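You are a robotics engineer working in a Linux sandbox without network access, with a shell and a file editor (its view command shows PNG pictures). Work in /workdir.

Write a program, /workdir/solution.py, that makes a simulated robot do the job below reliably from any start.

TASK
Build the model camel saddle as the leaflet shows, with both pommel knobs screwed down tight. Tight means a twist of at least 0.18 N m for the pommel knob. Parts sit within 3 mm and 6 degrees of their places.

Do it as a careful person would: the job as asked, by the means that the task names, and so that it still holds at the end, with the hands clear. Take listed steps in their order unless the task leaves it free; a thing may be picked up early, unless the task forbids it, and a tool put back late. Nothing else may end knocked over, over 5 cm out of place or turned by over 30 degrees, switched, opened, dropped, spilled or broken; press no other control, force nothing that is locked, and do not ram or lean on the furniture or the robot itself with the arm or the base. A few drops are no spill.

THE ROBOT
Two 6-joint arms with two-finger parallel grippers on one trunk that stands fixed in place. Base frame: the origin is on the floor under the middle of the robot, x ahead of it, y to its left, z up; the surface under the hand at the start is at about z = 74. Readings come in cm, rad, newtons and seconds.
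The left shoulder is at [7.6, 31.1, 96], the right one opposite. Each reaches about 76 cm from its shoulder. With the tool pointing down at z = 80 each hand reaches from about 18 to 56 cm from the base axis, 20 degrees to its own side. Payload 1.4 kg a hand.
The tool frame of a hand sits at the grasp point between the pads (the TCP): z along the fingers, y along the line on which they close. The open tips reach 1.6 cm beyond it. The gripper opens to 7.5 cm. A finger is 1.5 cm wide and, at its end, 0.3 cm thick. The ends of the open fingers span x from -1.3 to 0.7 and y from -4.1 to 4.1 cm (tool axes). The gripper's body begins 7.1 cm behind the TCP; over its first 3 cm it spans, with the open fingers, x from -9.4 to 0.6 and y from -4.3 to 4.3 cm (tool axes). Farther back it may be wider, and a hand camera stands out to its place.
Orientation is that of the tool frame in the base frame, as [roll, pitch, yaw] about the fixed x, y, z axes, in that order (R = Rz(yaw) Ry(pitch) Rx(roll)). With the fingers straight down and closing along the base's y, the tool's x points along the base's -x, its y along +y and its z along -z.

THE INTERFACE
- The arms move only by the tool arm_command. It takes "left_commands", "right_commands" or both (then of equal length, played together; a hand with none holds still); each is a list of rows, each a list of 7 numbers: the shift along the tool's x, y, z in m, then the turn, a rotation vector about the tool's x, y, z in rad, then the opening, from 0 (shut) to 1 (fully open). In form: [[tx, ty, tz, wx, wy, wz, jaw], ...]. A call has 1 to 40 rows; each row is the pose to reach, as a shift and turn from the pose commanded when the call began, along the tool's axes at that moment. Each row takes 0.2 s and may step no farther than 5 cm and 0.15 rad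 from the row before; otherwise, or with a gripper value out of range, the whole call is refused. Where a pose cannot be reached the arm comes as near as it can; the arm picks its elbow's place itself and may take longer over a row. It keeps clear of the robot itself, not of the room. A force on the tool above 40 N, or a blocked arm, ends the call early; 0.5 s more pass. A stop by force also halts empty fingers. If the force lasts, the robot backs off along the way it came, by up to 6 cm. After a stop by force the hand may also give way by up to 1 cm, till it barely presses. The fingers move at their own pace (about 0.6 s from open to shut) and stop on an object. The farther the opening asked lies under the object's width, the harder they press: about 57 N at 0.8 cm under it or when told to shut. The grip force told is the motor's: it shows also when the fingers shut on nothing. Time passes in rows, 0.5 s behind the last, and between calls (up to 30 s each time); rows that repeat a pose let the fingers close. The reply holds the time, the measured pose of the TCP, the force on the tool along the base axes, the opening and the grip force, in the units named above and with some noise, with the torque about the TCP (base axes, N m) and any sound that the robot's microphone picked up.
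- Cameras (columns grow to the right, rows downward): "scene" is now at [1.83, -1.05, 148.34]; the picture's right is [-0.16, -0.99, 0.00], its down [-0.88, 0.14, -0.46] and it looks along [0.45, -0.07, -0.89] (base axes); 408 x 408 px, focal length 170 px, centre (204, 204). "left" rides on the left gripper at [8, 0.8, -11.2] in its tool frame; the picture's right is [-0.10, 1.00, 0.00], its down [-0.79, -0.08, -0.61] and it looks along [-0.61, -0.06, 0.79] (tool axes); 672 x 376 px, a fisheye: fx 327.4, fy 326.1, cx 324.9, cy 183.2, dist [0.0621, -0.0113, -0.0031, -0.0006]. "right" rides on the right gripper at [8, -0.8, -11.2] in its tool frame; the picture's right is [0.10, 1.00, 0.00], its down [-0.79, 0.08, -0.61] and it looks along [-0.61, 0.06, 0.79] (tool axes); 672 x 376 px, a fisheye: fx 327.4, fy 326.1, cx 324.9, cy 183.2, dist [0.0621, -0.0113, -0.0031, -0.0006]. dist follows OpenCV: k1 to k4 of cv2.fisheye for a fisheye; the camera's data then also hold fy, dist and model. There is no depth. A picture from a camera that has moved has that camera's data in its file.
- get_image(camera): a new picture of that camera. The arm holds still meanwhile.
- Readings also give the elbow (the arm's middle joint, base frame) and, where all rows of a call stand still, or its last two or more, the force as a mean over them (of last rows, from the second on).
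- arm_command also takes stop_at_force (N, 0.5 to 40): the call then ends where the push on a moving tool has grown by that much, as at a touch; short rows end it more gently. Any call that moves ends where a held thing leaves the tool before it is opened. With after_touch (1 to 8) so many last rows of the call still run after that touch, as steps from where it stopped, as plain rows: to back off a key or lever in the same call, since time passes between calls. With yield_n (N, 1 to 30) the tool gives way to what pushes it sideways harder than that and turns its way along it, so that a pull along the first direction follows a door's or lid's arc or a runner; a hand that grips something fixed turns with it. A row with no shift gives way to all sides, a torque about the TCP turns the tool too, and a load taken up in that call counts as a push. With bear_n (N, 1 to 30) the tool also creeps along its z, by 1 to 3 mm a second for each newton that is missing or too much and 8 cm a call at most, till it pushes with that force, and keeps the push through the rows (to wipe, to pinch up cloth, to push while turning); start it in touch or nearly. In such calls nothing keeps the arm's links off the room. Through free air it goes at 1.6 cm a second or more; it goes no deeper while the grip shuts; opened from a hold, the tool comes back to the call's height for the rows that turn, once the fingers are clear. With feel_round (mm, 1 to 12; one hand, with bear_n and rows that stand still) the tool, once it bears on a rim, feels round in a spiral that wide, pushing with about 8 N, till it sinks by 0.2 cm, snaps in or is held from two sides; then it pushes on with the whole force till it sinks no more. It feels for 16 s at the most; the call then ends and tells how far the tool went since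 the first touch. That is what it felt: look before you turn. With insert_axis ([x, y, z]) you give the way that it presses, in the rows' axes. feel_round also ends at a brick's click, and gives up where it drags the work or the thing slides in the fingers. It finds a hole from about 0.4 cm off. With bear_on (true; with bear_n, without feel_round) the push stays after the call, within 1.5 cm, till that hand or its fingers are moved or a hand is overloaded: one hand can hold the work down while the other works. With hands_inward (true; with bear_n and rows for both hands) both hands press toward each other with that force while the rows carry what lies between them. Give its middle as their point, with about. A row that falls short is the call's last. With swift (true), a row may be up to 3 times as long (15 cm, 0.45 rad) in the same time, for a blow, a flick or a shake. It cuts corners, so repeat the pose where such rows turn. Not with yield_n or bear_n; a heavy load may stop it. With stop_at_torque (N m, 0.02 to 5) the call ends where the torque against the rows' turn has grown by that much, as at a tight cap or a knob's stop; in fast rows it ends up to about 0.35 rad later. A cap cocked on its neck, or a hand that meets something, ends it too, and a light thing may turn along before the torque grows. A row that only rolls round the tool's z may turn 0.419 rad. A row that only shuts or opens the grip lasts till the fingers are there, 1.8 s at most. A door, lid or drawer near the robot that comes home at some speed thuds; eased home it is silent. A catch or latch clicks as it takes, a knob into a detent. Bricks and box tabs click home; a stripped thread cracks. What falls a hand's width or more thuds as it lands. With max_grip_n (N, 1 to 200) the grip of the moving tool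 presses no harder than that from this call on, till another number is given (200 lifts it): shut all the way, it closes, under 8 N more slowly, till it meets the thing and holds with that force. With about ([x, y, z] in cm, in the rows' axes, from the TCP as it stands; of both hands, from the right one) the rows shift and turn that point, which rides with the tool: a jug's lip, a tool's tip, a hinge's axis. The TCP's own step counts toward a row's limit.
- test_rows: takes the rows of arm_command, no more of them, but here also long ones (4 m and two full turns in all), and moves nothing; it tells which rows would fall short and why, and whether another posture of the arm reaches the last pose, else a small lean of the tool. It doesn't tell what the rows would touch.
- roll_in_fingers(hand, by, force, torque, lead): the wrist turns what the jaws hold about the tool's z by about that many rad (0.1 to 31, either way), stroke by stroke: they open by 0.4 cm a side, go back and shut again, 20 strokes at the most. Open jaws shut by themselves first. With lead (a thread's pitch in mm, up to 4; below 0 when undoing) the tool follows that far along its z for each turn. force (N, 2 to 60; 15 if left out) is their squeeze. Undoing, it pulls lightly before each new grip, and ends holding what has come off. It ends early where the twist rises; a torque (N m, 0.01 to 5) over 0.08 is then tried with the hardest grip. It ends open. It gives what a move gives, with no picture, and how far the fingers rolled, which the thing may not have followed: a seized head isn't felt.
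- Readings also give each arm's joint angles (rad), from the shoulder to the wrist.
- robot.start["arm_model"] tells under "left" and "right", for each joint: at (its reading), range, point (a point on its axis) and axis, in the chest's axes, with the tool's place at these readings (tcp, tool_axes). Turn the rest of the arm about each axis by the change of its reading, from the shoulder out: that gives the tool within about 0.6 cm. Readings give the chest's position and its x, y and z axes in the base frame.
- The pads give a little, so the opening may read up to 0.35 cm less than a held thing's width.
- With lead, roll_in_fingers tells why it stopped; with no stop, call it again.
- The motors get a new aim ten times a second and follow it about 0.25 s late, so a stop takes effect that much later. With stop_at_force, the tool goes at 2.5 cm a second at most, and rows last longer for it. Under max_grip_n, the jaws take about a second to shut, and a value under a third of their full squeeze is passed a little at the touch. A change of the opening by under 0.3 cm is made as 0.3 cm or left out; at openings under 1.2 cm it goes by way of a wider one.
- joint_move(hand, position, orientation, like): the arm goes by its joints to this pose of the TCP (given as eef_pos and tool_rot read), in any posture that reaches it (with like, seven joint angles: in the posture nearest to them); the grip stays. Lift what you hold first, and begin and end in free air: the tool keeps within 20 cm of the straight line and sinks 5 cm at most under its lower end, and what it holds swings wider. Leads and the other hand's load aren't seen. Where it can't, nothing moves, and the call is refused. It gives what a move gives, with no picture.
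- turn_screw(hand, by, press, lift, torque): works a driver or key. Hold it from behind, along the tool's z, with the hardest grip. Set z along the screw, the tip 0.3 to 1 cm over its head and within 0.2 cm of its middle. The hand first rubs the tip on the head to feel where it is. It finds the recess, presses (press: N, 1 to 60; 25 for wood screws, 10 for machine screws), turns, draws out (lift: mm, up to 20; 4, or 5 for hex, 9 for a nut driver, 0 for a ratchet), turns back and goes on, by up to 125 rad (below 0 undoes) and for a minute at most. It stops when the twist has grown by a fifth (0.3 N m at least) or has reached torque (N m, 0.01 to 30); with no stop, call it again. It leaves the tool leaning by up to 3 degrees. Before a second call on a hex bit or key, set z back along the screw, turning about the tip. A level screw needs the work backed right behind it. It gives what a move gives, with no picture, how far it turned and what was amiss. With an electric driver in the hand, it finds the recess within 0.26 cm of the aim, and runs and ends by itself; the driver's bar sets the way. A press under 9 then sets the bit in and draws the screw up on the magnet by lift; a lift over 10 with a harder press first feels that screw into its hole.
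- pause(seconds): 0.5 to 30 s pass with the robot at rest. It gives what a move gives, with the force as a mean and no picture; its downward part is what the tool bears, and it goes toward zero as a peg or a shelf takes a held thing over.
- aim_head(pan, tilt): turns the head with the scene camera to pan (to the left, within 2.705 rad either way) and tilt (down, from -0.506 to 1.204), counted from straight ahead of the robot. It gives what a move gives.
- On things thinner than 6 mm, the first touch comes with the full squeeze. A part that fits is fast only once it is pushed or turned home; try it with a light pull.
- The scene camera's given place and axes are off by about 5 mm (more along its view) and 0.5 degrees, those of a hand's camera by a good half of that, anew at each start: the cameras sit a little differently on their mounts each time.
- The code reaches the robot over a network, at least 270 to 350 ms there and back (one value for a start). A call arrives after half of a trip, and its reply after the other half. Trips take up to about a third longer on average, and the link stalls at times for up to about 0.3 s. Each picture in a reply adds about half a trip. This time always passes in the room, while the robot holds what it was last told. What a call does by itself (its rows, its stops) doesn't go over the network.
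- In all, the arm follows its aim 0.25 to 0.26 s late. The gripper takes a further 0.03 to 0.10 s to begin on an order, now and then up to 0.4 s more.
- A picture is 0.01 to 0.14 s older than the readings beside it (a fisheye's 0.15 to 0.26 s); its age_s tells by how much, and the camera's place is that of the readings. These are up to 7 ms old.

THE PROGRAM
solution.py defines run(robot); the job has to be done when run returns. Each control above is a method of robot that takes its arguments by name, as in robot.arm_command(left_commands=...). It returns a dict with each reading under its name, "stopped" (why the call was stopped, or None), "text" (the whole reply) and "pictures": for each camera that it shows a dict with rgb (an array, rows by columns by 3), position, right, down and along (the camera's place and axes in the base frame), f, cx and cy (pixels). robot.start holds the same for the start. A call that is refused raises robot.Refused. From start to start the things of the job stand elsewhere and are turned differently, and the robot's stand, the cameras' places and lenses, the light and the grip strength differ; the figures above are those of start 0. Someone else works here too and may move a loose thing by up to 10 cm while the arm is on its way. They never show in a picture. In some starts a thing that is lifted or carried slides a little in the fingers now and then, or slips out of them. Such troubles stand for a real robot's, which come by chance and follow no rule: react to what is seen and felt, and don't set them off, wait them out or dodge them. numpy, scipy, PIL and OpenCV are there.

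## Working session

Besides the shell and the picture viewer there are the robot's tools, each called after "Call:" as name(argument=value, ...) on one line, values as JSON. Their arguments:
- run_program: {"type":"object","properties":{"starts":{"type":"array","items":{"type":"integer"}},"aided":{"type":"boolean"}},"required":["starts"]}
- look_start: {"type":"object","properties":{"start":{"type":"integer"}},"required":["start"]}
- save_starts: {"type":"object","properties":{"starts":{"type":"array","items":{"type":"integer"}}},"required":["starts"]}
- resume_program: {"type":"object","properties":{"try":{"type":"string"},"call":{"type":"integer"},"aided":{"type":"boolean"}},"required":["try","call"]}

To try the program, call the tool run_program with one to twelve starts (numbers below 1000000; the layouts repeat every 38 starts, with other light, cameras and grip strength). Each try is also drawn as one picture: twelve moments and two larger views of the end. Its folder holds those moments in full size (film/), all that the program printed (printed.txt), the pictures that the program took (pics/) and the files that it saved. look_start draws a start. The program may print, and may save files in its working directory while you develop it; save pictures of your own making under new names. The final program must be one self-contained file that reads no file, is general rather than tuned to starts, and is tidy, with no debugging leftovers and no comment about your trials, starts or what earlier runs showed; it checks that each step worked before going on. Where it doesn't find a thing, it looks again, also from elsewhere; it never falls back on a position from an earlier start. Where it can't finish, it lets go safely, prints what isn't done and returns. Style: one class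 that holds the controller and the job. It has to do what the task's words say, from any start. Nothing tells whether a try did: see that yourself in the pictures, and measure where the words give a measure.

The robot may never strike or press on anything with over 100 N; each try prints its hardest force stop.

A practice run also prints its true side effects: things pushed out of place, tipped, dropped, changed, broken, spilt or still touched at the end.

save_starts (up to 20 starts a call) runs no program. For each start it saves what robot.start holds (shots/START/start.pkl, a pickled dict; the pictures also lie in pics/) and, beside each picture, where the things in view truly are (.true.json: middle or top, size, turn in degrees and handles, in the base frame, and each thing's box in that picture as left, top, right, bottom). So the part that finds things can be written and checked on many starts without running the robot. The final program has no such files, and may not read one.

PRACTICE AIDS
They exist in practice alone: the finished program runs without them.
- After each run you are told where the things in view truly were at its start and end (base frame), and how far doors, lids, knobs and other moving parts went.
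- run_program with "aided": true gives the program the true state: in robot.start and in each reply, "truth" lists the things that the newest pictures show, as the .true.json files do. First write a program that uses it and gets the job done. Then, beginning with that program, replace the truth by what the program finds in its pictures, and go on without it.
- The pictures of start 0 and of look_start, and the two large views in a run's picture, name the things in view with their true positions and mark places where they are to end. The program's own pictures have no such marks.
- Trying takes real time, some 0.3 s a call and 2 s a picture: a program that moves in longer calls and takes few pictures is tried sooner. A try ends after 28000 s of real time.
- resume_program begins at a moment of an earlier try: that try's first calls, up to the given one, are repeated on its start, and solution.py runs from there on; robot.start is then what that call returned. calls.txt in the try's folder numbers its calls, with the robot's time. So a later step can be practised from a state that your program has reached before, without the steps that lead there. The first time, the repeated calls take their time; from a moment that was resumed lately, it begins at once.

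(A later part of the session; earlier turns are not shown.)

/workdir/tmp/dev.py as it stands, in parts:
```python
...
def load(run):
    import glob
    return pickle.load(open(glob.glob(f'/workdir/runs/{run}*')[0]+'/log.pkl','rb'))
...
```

View /workdir/tmp/a.png

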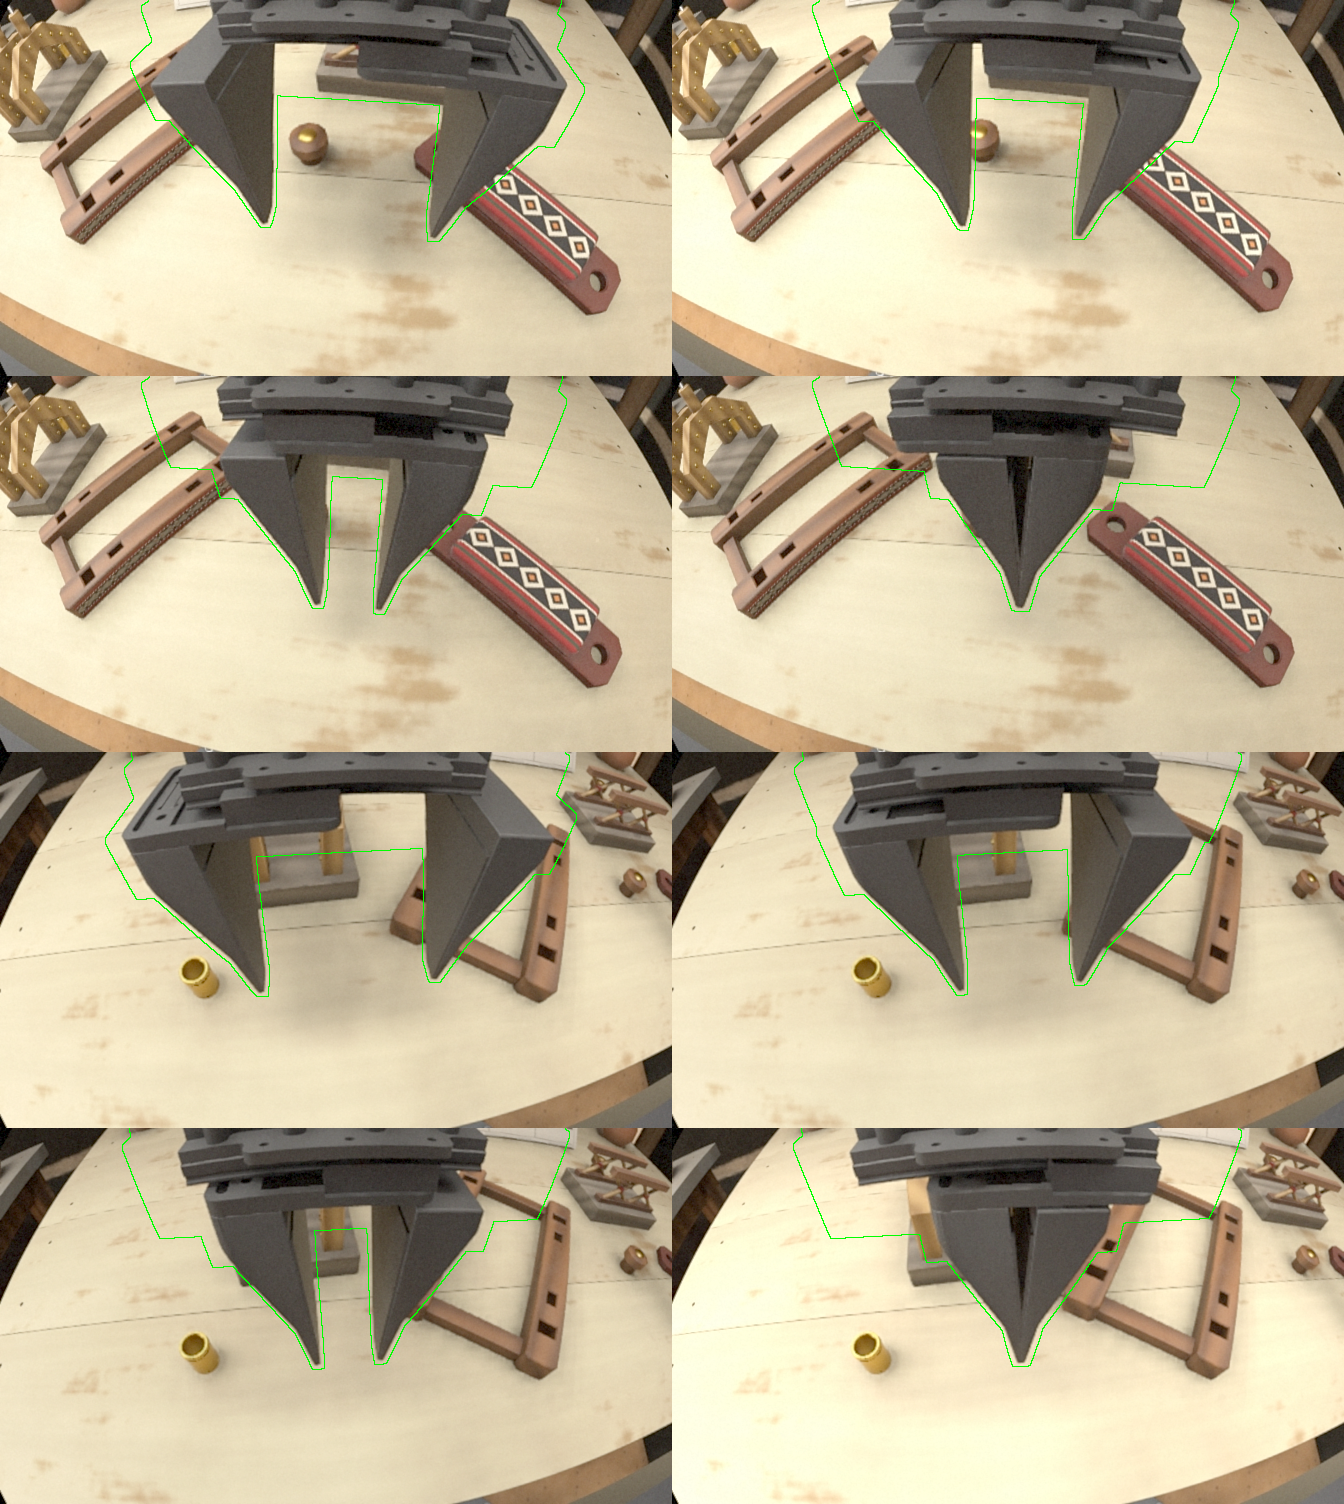

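```bash
cd /workdir && df -h . | tail -1; ls runs/006_start0 runs/006_start0/pics | head -30; cat runs/006_start0/pics/*_right.json | head -30; head -20 runs/006_start0/calls.txt; du -sh runs/*; python3 - <<'E'
import pickle
L=pickle.load(open('/workdir/runs/006_start0/log.pkl','rb'))
print({k:v for k,v in L[50]['pic'].items() if k!='rgb'});print(L[50]['rd']);print(L[50]['truth'])
E
```

```text
/dev/vda        252G  1.7G   80G   2% /
runs/006_start0:
calls.txt
film
film.png
log.pkl
pics
printed.txt
solution.py

runs/006_start0/pics:
000_left.json
000_left.png
000_right.json
000_right.png
000_scene.json
000_scene.png
003_right.json
003_right.png
006_right.json
006_right.png
008_right.json
008_right.png
011_right.json
011_right.png
015_left.json
015_left.png
017_left.json
017_left.png
020_left.json
020_left.png
{"position": [18.73, -46.36, 107.33], "right": [-0.0964, 0.9954, -0.0075], "down": [0.7897, 0.0812, 0.6081], "along": [0.6059, 0.0527, -0.7938], "f": 327.4, "cx": 324.9, "cy": 183.2, "fy": 326.1, "dist": [0.0621, -0.0113, -0.0031, -0.0006], "model": "fisheye", "age_s": 0.232}{"position": [20.97, -22.98, 98.55], "right": [-0.096, 0.9954, 0.0116], "down": [0.8791, 0.0794, 0.47], "along": [0.4668, 0.0554, -0.8826], "f": 327.4, "cx": 324.9, "cy": 183.2, "fy": 326.1, "dist": [0.0621, -0.0113, -0.0031, -0.0006], "model": "fisheye", "age_s": 0.214}{"position": [21.0, -22.94, 98.44], "right": [-0.0959, 0.9954, 0.0093], "down": [0.8836, 0.0808, 0.4612], "along": [0.4584, 0.0524, -0.8872], "f": 327.4, "cx": 324.9, "cy": 183.2, "fy": 326.1, "dist": [0.0621, -0.0113, -0.0031, -0.0006], "model": "fisheye", "age_s": 0.244}{"position": [21.01, -22.93, 98.43], "right": [-0.0945, 0.9955, 0.0125], "down": [0.8841, 0.0782, 0.4608], "along": [0.4577, 0.0545, -0.8874], "f": 327.4, "cx":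 324.9, "cy": 183.2, "fy": 326.1, "dist": [0.0621, -0.0113, -0.0031, -0.0006], "model": "fisheye", "age_s": 0.231}{"position": [21.01, -22.91, 98.41], "right": [-0.0921, 0.9957, 0.0127], "down": [0.8838, 0.0758, 0.4617], "along": [0.4587, 0.0538, -0.8869], "f": 327.4, "cx": 324.9, "cy": 183.2, "fy": 326.1, "dist": [0.0621, -0.0113, -0.0031, -0.0006], "model": "fisheye", "age_s": 0.237}{"position": [25.37, -2.35, 99.38], "right": [-0.2719, 0.9623, 0.0082], "down": [0.761, 0.2098, 0.6139], "along": [0.5889, 0.1731, -0.7894], "f": 327.4, "cx": 324.9, "cy": 183.2, "fy": 326.1, "dist": [0.0621, -0.0113, -0.0031, -0.0006], "model": "fisheye", "age_s": 0.223}{"position": [25.55, -2.28, 99.31], "right": [-0.271, 0.9626, 0.0072], "down": [0.762, 0.2099, 0.6127], "along": [0.5883, 0.1715, -0.7903], "f": 327.4, "cx": 324.9, "cy": 183.2, "fy": 326.1, "dist": [0.0621, -0.0113, -0.0031, -0.0006], "model": "fisheye", "age_s": 0.233}{"position": [25.71, -2.22, 99.35], "right": [-0.2698, 0.9629, 0.0082], "down": [0.7617, 0.2081, 0.6135], "along": [0.589, 0.1718, -0.7896], "f": 327.4, "cx": 324.9, "cy": 183.2, "fy": 326.1, "dist": [0.0621, -0.0113, -0.0031, -0.0006], "model": "fisheye", "age_s": 0.226}{"position": [26.0, -2.14, 99.27], "right": [-0.2694, 0.963, 0.0072], "down": [0.7628, 0.2088, 0.6119], "along": [0.5878, 0.1704, -0.7909], "f": 327.4, "cx": 324.9, "cy": 183.2, "fy": 326.1, "dist": [0.0621, -0.0113, -0.0031, -0.0006], "model": "fisheye", "age_s": 0.226}{"position": [27.18, -2.17, 99.32], "right": [-0.269, 0.9632, 0.0082], "down": [0.7614, 0.2074, 0.6143], "along": [0.5899, 0.1715, -0.789], "f": 327.4, "cx": 324.9, "cy": 183.2, "fy": 326.1, "dist": [0.0621, -0.0113, -0.0031, -0.0006], "model": "fisheye", "age_s": 0.215}{"position": [26.25, -2.41, 98.99], "right": [-0.2691, 0.963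, -0.0024], "down": [0.7718, 0.2172, 0.5976], "along": [0.5761, 0.159, -0.8017], "f": 327.4, "cx": 324.9, "cy": 183.2, "fy": 326.1, "dist": [0.0621, -0.0113, -0.0031, -0.0006], "model": "fisheye", "age_s": 0.235}{"position": [25.84, -2.33, 99.1], "right": [-0.2714, 0.9625, -0.0008], "down": [0.7696, 0.2175, 0.6003], "along": [0.578, 0.1623, -0.7997], "f": 327.4, "cx": 324.9, "cy": 183.2, "fy": 326.1, "dist": [0.0621, -0.0113, -0.0031, -0.0006], "model": "fisheye", "age_s": 0.24}{"position": [25.69, -2.36, 99.07], "right": [-0.2707, 0.9626, -0.0005], "down": [0.7698, 0.2168, 0.6002], "along": [0.578, 0.1621, -0.7998], "f": 327.4, "cx": 324.9, "cy": 183.2, "fy": 326.1, "dist": [0.0621, -0.0113, -0.0031, -0.0006], "model": "fisheye", "age_s": 0.233}{"position": [25.47, -2.34, 99.05], "right": [-0.2714, 0.9625, -0.0007], "down": [0.7695, 0.2175, 0.6004], "along": [0.578, 0.1625, -0.7997], "f": 327.4, "cx": 324.9, "cy": 183.2, "fy": 326.1, "dist": [0.0621, -0.0113, -0.0031, -0.0006], "model": "fisheye", "age_s": 0.223}{"position": [25.08, -2.28, 99.11], "right": [-0.2716, 0.9624, -0.0011], "down": [0.7698, 0.2179, 0.6001], "along": [0.5777, 0.1621, -0.8], "f": 327.4, "cx": 324.9, "cy": 183.2, "fy": 326.1, "dist": [0.0621, -0.0113, -0.0031, -0.0006], "model": "fisheye", "age_s": 0.242}{"position": [23.45, -2.31, 99.14], "right": [-0.2714, 0.9625, -0.0003], "down": [0.7689, 0.217, 0.6015], "along": [0.579, 0.163, -0.7989], "f": 327.4, "cx": 324.9, "cy": 183.2, "fy": 326.1, "dist": [0.0621, -0.0113, -0.0031, -0.0006], "model": "fisheye", "age_s": 0.228}{"position": [24.9, -2.13, 99.36], "right": [-0.2705, 0.9626, 0.0097], "down": [0.7606, 0.2075, 0.6152], "along": [0.5903, 0.1738, -0.7883], "f": 327.4, "cx": 324.9, "cy": 183.2, "fy": 326.1, "dist": [0.0621, -0.0113, -0.0031, -0.0006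], "model": "fisheye", "age_s": 0.231}{"position": [25.24, -2.11, 99.28], "right": [-0.2695, 0.963, 0.0074], "down": [0.7628, 0.2087, 0.6119], "along": [0.5878, 0.1706, -0.7908], "f": 327.4, "cx": 324.9, "cy": 183.2, "fy": 326.1, "dist": [0.0621, -0.0113, -0.0031, -0.0006], "model": "fisheye", "age_s": 0.234}{"position": [25.26, -2.02, 99.29], "right": [-0.2707, 0.9626, 0.0077], "down": [0.7622, 0.2095, 0.6125], "along": [0.5881, 0.1718, -0.7904], "f": 327.4, "cx": 324.9, "cy": 183.2, "fy": 326.1, "dist": [0.0621, -0.0113, -0.0031, -0.0006], "model": "fisheye", "age_s": 0.24}{"position": [25.37, -1.83, 99.3], "right": [-0.2717, 0.9624, 0.0081], "down": [0.7617, 0.2099, 0.613], "along": [0.5882, 0.1727, -0.79], "f": 327.4, "cx": 324.9, "cy": 183.2, "fy": 326.1, "dist": [0.0621, -0.0113, -0.0031, -0.0006], "model": "fisheye", "age_s": 0.216}{"position": [25.45, -1.48, 99.29], "right": [-0.2706, 0.9626, 0.0081], "down": [0.7618, 0.2089, 0.6131], "along": [0.5886, 0.1721, -0.7899], "f": 327.4, "cx": 324.9, "cy": 183.2, "fy": 326.1, "dist": [0.0621, -0.0113, -0.0031, -0.0006], "model": "fisheye", "age_s": 0.232}{"position": [25.36, -0.28, 99.21], "right": [-0.2719, 0.9623, 0.0089], "down": [0.7612, 0.2095, 0.6137], "along": [0.5887, 0.1736, -0.7895], "f": 327.4, "cx": 324.9, "cy": 183.2, "fy": 326.1, "dist": [0.0621, -0.0113, -0.0031, -0.0006], "model": "fisheye", "age_s": 0.228}{"position": [25.18, -1.31, 98.92], "right": [-0.2706, 0.9627, -0.0029], "down": [0.7712, 0.2185, 0.5979], "along": [0.5762, 0.1596, -0.8015], "f": 327.4, "cx": 324.9, "cy": 183.2, "fy": 326.1, "dist": [0.0621, -0.0113, -0.0031, -0.0006], "model": "fisheye", "age_s": 0.234}{"position": [25.24, -1.72, 99.1], "right": [-0.2688, 0.9632, -0.0007], "down": [0.7698, 0.2153, 0.6009], "along": [0.5789, 0.1611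, -0.7993], "f": 327.4, "cx": 324.9, "cy": 183.2, "fy": 326.1, "dist": [0.0621, -0.0113, -0.0031, -0.0006], "model": "fisheye", "age_s": 0.233}{"position": [25.26, -1.86, 99.09], "right": [-0.2693, 0.9631, -0.0006], "down": [0.7699, 0.2157, 0.6005], "along": [0.5785, 0.1613, -0.7996], "f": 327.4, "cx": 324.9, "cy": 183.2, "fy": 326.1, "dist": [0.0621, -0.0113, -0.0031, -0.0006], "model": "fisheye", "age_s": 0.229}{"position": [25.27, -2.08, 99.07], "right": [-0.2693, 0.963, -0.0014], "down": [0.7705, 0.2164, 0.5995], "along": [0.5777, 0.1604, -0.8004], "f": 327.4, "cx": 324.9, "cy": 183.2, "fy": 326.1, "dist": [0.0621, -0.0113, -0.0031, -0.0006], "model": "fisheye", "age_s": 0.222}{"position": [25.26, -2.48, 99.03], "right": [-0.2694, 0.9631, -0.0016], "down": [0.7702, 0.2165, 0.5998], "along": [0.578, 0.1604, -0.8001], "f": 327.4, "cx": 324.9, "cy": 183.2, "fy": 326.1, "dist": [0.0621, -0.0113, -0.0031, -0.0006], "model": "fisheye", "age_s": 0.215}{"position": [25.23, -4.12, 99.05], "right": [-0.2694, 0.9631, -0.0009], "down": [0.7703, 0.2161, 0.6001], "along": [0.578, 0.1609, -0.8], "f": 327.4, "cx": 324.9, "cy": 183.2, "fy": 326.1, "dist": [0.0621, -0.0113, -0.0031, -0.0006], "model": "fisheye", "age_s": 0.227}{"position": [25.44, -2.73, 99.31], "right": [-0.2701, 0.9628, 0.0087], "down": [0.761, 0.2079, 0.6146], "along": [0.5899, 0.1726, -0.7888], "f": 327.4, "cx": 324.9, "cy": 183.2, "fy": 326.1, "dist": [0.0621, -0.0113, -0.0031, -0.0006], "model": "fisheye", "age_s": 0.23}{"position": [25.43, -2.33, 99.33], "right": [-0.2713, 0.9625, 0.0074], "down": [0.762, 0.21, 0.6126], "along": [0.5882, 0.1718, -0.7903], "f": 327.4, "cx": 324.9, "cy": 183.2, "fy": 326.1, "dist": [0.0621, -0.0113, -0.0031, -0.0006], "model": "fisheye", "age_s": 0.243}{"position": [25.46, -2.31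, 99.47], "right": [-0.271, 0.9626, 0.0071], "down": [0.7625, 0.2102, 0.6119], "along": [0.5876, 0.1712, -0.7909], "f": 327.4, "cx": 324.9, "cy": 183.2, "fy": 326.1, "dist": [0.0621, -0.0113, -0.0031, -0.0006], "model": "fisheye", "age_s": 0.242}{"position": [25.42, -2.31, 99.62], "right": [-0.2712, 0.9625, 0.0065], "down": [0.7629, 0.2108, 0.6112], "along": [0.587, 0.1707, -0.7914], "f": 327.4, "cx": 324.9, "cy": 183.2, "fy": 326.1, "dist": [0.0621, -0.0113, -0.0031, -0.0006], "model": "fisheye", "age_s": 0.225}{"position": [25.43, -2.29, 99.92], "right": [-0.2712, 0.9625, 0.0058], "down": [0.7639, 0.2116, 0.6096], "along": [0.5856, 0.1697, -0.7927], "f": 327.4, "cx": 324.9, "cy": 183.2, "fy": 326.1, "dist": [0.0621, -0.0113, -0.0031, -0.0006], "model": "fisheye", "age_s": 0.228}{"position": [25.46, -2.25, 100.88], "right": [-0.2713, 0.9625, 0.0022], "down": [0.767, 0.2148, 0.6046], "along": [0.5815, 0.1657, -0.7965], "f": 327.4, "cx": 324.9, "cy": 183.2, "fy": 326.1, "dist": [0.0621, -0.0113, -0.0031, -0.0006], "model": "fisheye", "age_s": 0.237}{"position": [25.39, -2.29, 100.07], "right": [-0.2711, 0.9626, 0.0037], "down": [0.7653, 0.2132, 0.6074], "along": [0.5839, 0.1675, -0.7944], "f": 327.4, "cx": 324.9, "cy": 183.2, "fy": 326.1, "dist": [0.0621, -0.0113, -0.0031, -0.0006], "model": "fisheye", "age_s": 0.237}{"position": [25.39, -2.28, 99.83], "right": [-0.2705, 0.9627, 0.0047], "down": [0.7649, 0.212, 0.6083], "along": [0.5846, 0.1681, -0.7937], "f": 327.4, "cx": 324.9, "cy": 183.2, "fy": 326.1, "dist": [0.0621, -0.0113, -0.0031, -0.0006], "model": "fisheye", "age_s": 0.223}{"position": [25.36, -2.29, 99.67], "right": [-0.2709, 0.9626, 0.005], "down": [0.7646, 0.212, 0.6087], "along": [0.5849, 0.1688, -0.7934], "f": 327.4, "cx": 324.9, "cy": 183.2, "fy": 326.1,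 "dist": [0.0621, -0.0113, -0.0031, -0.0006], "model": "fisheye", "age_s": 0.222}{"position": [25.4, -2.3, 99.52], "right": [-0.2709, 0.9626, 0.0053], "down": [0.764, 0.2116, 0.6096], "along": [0.5857, 0.1692, -0.7927], "f": 327.4, "cx": 324.9, "cy": 183.2, "fy": 326.1, "dist": [0.0621, -0.0113, -0.0031, -0.0006], "model": "fisheye", "age_s": 0.221}{"position": [25.37, -2.33, 99.13], "right": [-0.2706, 0.9627, 0.0059], "down": [0.7636, 0.2109, 0.6103], "along": [0.5862, 0.1696, -0.7922], "f": 327.4, "cx": 324.9, "cy": 183.2, "fy": 326.1, "dist": [0.0621, -0.0113, -0.0031, -0.0006], "model": "fisheye", "age_s": 0.221}{"position": [25.38, -2.28, 97.51], "right": [-0.2707, 0.9627, 0.0053], "down": [0.7639, 0.2115, 0.6098], "along": [0.5858, 0.1692, -0.7926], "f": 327.4, "cx": 324.9, "cy": 183.2, "fy": 326.1, "dist": [0.0621, -0.0113, -0.0031, -0.0006], "model": "fisheye", "age_s": 0.227}{"position": [25.4, -2.28, 98.36], "right": [-0.2704, 0.9627, -0.0002], "down": [0.7693, 0.2162, 0.6012], "along": [0.5788, 0.1624, -0.7991], "f": 327.4, "cx": 324.9, "cy": 183.2, "fy": 326.1, "dist": [0.0621, -0.0113, -0.0031, -0.0006], "model": "fisheye", "age_s": 0.236}{"position": [48.49, -31.64, 97.29], "right": [-0.9991, -0.0427, 0.0029], "down": [-0.0321, 0.7917, 0.6101], "along": [-0.0284, 0.6094, -0.7923], "f": 327.4, "cx": 324.9, "cy": 183.2, "fy": 326.1, "dist": [0.0621, -0.0113, -0.0031, -0.0006], "model": "fisheye", "age_s": 0.243}{"position": [48.87, -31.54, 97.21], "right": [-0.9992, -0.0306, 0.0279], "down": [-0.0079, 0.8019, 0.5974], "along": [-0.0407, 0.5967, -0.8015], "f": 327.4, "cx": 324.9, "cy": 183.2, "fy": 326.1, "dist": [0.0621, -0.0113, -0.0031, -0.0006], "model": "fisheye", "age_s": 0.234}{"position": [48.81, -31.51, 93.56], "right": [-0.9995, -0.0233, 0.0247], "down":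 [-0.0042, 0.8059, 0.5921], "along": [-0.0337, 0.5917, -0.8055], "f": 327.4, "cx": 324.9, "cy": 183.2, "fy": 326.1, "dist": [0.0621, -0.0113, -0.0031, -0.0006], "model": "fisheye", "age_s": 0.221}{"position": [48.81, -31.61, 93.49], "right": [-0.9994, -0.0201, 0.0293], "down": [0.0012, 0.8048, 0.5937], "along": [-0.0355, 0.5934, -0.8042], "f": 327.4, "cx": 324.9, "cy": 183.2, "fy": 326.1, "dist": [0.0621, -0.0113, -0.0031, -0.0006], "model": "fisheye", "age_s": 0.241}{"position": [48.92, -31.61, 94.63], "right": [-0.999, -0.02, 0.0422], "down": [0.0089, 0.8066, 0.5911], "along": [-0.0459, 0.5908, -0.8055], "f": 327.4, "cx": 324.9, "cy": 183.2, "fy": 326.1, "dist": [0.0621, -0.0113, -0.0031, -0.0006], "model": "fisheye", "age_s": 0.236}{"position": [48.99, -31.66, 100.79], "right": [-0.9991, -0.0191, 0.0383], "down": [0.0073, 0.8065, 0.5912], "along": [-0.0422, 0.5909, -0.8057], "f": 327.4, "cx": 324.9, "cy": 183.2, "fy": 326.1, "dist": [0.0621, -0.0113, -0.0031, -0.0006], "model": "fisheye", "age_s": 0.212}{"position": [24.03, -9.89, 101.01], "right": [-0.0991, 0.9951, -0.0074], "down": [0.7895, 0.0831, 0.6082], "along": [0.6058, 0.0545, -0.7938], "f": 327.4, "cx": 324.9, "cy": 183.2, "fy": 326.1, "dist": [0.0621, -0.0113, -0.0031, -0.0006], "model": "fisheye", "age_s": 0.215}{"position": [25.72, -15.63, 90.99], "right": [-0.9885, 0.1369, -0.0654], "down": [-0.0603, 0.0403, 0.9974], "along": [0.1392, 0.9897, -0.0316], "f": 327.4, "cx": 324.9, "cy": 183.2, "fy": 326.1, "dist": [0.0621, -0.0113, -0.0031, -0.0006], "model": "fisheye", "age_s": 0.215}{"position": [25.08, -18.84, 98.97], "right": [-0.9911, 0.1152, -0.0675], "down": [-0.0655, 0.0201, 0.9976], "along": [0.1162, 0.9931, -0.0125], "f": 327.4, "cx": 324.9, "cy": 183.2, "fy": 326.1, "dist": [0.0621, -0.0113, -0.0031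, -0.0006], "model": "fisheye", "age_s": 0.232}{"position": [25.33, -17.94, 91.17], "right": [-0.9912, 0.1115, -0.0722], "down": [-0.0712, 0.0132, 0.9974], "along": [0.1121, 0.9936, -0.0051], "f": 327.4, "cx": 324.9, "cy": 183.2, "fy": 326.1, "dist": [0.0621, -0.0113, -0.0031, -0.0006], "model": "fisheye", "age_s": 0.22}{"position": [25.01, -17.93, 91.07], "right": [-0.9941, 0.0953, -0.0501], "down": [-0.0493, 0.0099, 0.9987], "along": [0.0957, 0.9954, -0.0051], "f": 327.4, "cx": 324.9, "cy": 183.2, "fy": 326.1, "dist": [0.0621, -0.0113, -0.0031, -0.0006], "model": "fisheye", "age_s": 0.229}1 2.3 s arm_command
2 4.4 s arm_command
3 4.8 s get_image
4 7.3 s arm_command
5 7.7 s get_image
6 10.6 s arm_command
7 11.0 s get_image
8 13.5 s arm_command
9 14.0 s get_image
10 16.8 s arm_command
11 18.8 s arm_command
12 19.2 s get_image
13 21.8 s arm_command
14 22.1 s get_image
15 24.6 s arm_command
16 24.9 s get_image
17 27.4 s arm_command
18 27.9 s get_image
19 29.9 s arm_command
20 32.4 s arm_command
1.1M	runs/002_start1
12M	runs/004_start0
41M	runs/005_start0
80M	runs/006_start0
{'position': array([ 24.03,  -9.89, 101.01]), 'right': array([-0.0991,  0.9951, -0.0074]), 'down': array([0.7895, 0.0831, 0.6082]), 'along': array([ 0.6058,  0.0545, -0.7938]), 'f': 327.4, 'cx': 324.9, 'cy': 183.2, 'fy': 326.1, 'dist': array([ 0.0621, -0.0113, -0.0031, -0.0006]), 'model': 'fisheye', 'age_s': 0.215}
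{'stopped': None, 'text': 'taken', 'time_s': 122.1, 'left_eef_pos': [24.05, 29.97, 95.86], 'left_tool_rot': [-3.14, 0.002, 3.142], 'left_contact_force': [0.0, -0.8, 0.4], 'left_torque': [-0.03, 0.01, -0.01], 'left_width': 7.49, 'left_grip_force': 0.0, 'left_joint angles': [0.0, -0.178, 0.0, 2.073, 1.246, 1.569, -0.002], 'left_elbow': [3.29, 30.0, 122.01], 'right_eef_pos': [31.97, -9.06, 89.78], 'right_tool_rot': [-3.135, -0.003, 3.142], 'right_contact_force': [0.1, 0.8, 0.3], 'right_torque': [-0.01, 0.04, 0.02], 'right_width': 1.22, 'right_grip_force': 56.9, 'right_joint angles': [0.606, 0.415, 0.0, 1.651, 1.082, 1.574, 0.604], 'right_elbow': [16.39, -22.8, 120.2], 'chest position': [0.01, 0.01, 96.0], 'chest axes': [[1.0, 0.0, 0.0], [0.0, 1.0, 0.0], [0.0, 0.0, 1.0]], 'head pan, tilt': [-0.162, 1.094], "right joints allow a turn about the tool's z of": [1.396, -2.793], 'left_mean force': [-0.01, -0.31, -0.55], 'right_mean force': [-1.65, -0.29, 0.04], 'taken': '', "left joints allow a turn about the tool's z of": [2.269, -2.269]}
[{'name': 'saddle frame', 'centre': [40.3, 3.3, 75.2], 'size': [25.0, 15.2, 2.4], 'yaw': 144.0, 'tilt': 0, 'foot_top_z': [74.0, 76.4]}, {'name': 'saddle arch', 'centre': [46.4, 27.6, 83.3], 'size': [1.8, 14.4, 16.5], 'yaw': -88.0, 'tilt': 0, 'foot_top_z': [75.1, 91.6]}, {'name': 'side lattice', 'centre': [31.8, -8.7, 86.4], 'size': [13.6, 1.3, 7.3], 'yaw': -179.0, 'tilt': 2, 'foot_top_z': [82.6, 90.2]}, {'name': 'pommel collar', 'centre': [31.1, 32.3, 75.5], 'size': [2.3, 2.3, 3.0], 'yaw': 114.0, 'tilt': 0, 'foot_top_z': [74.0, 77.0]}, {'name': 'saddle arch', 'centre': [46.6, 21.2, 83.3], 'size': [1.8, 14.4, 16.5], 'yaw': -88.0, 'tilt': 0, 'foot_top_z': [75.1, 91.6]}, {'name': 'side lattice', 'centre': [54.1, -24.0, 78.8], 'size': [13.6, 1.3, 7.3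], 'yaw': -93.0, 'tilt': 0, 'foot_top_z': [75.1, 82.4]}, {'name': 'saddle seat', 'centre': [33.0, -35.6, 75.3], 'size': [21.6, 5.4, 2.7], 'yaw': -131.0, 'tilt': 0, 'foot_top_z': [74.0, 76.7]}, {'name': 'pommel knob', 'centre': [61.1, -29.1, 75.5], 'size': [3.4, 3.4, 3.1], 'yaw': 164.0, 'tilt': 0, 'foot_top_z': [74.0, 77.1]}, {'name': 'pommel knob', 'centre': [37.9, -17.0, 75.5], 'size': [3.4, 3.4, 3.1], 'yaw': -143.0, 'tilt': 0, 'foot_top_z': [74.0, 77.1]}, {'name': 'lattice rack', 'centre': [51.1, -23.9, 75.3], 'size': [15.0, 10.0, 2.6], 'yaw': -93.0, 'tilt': 0, 'foot_top_z': [74.0, 76.6]}, {'name': 'arch rack', 'centre': [46.5, 24.4, 75.3], 'size': [11.0, 16.0, 2.6], 'yaw': -88.0, 'tilt': 0, 'foot_top_z': [74.0, 76.6]}]
```

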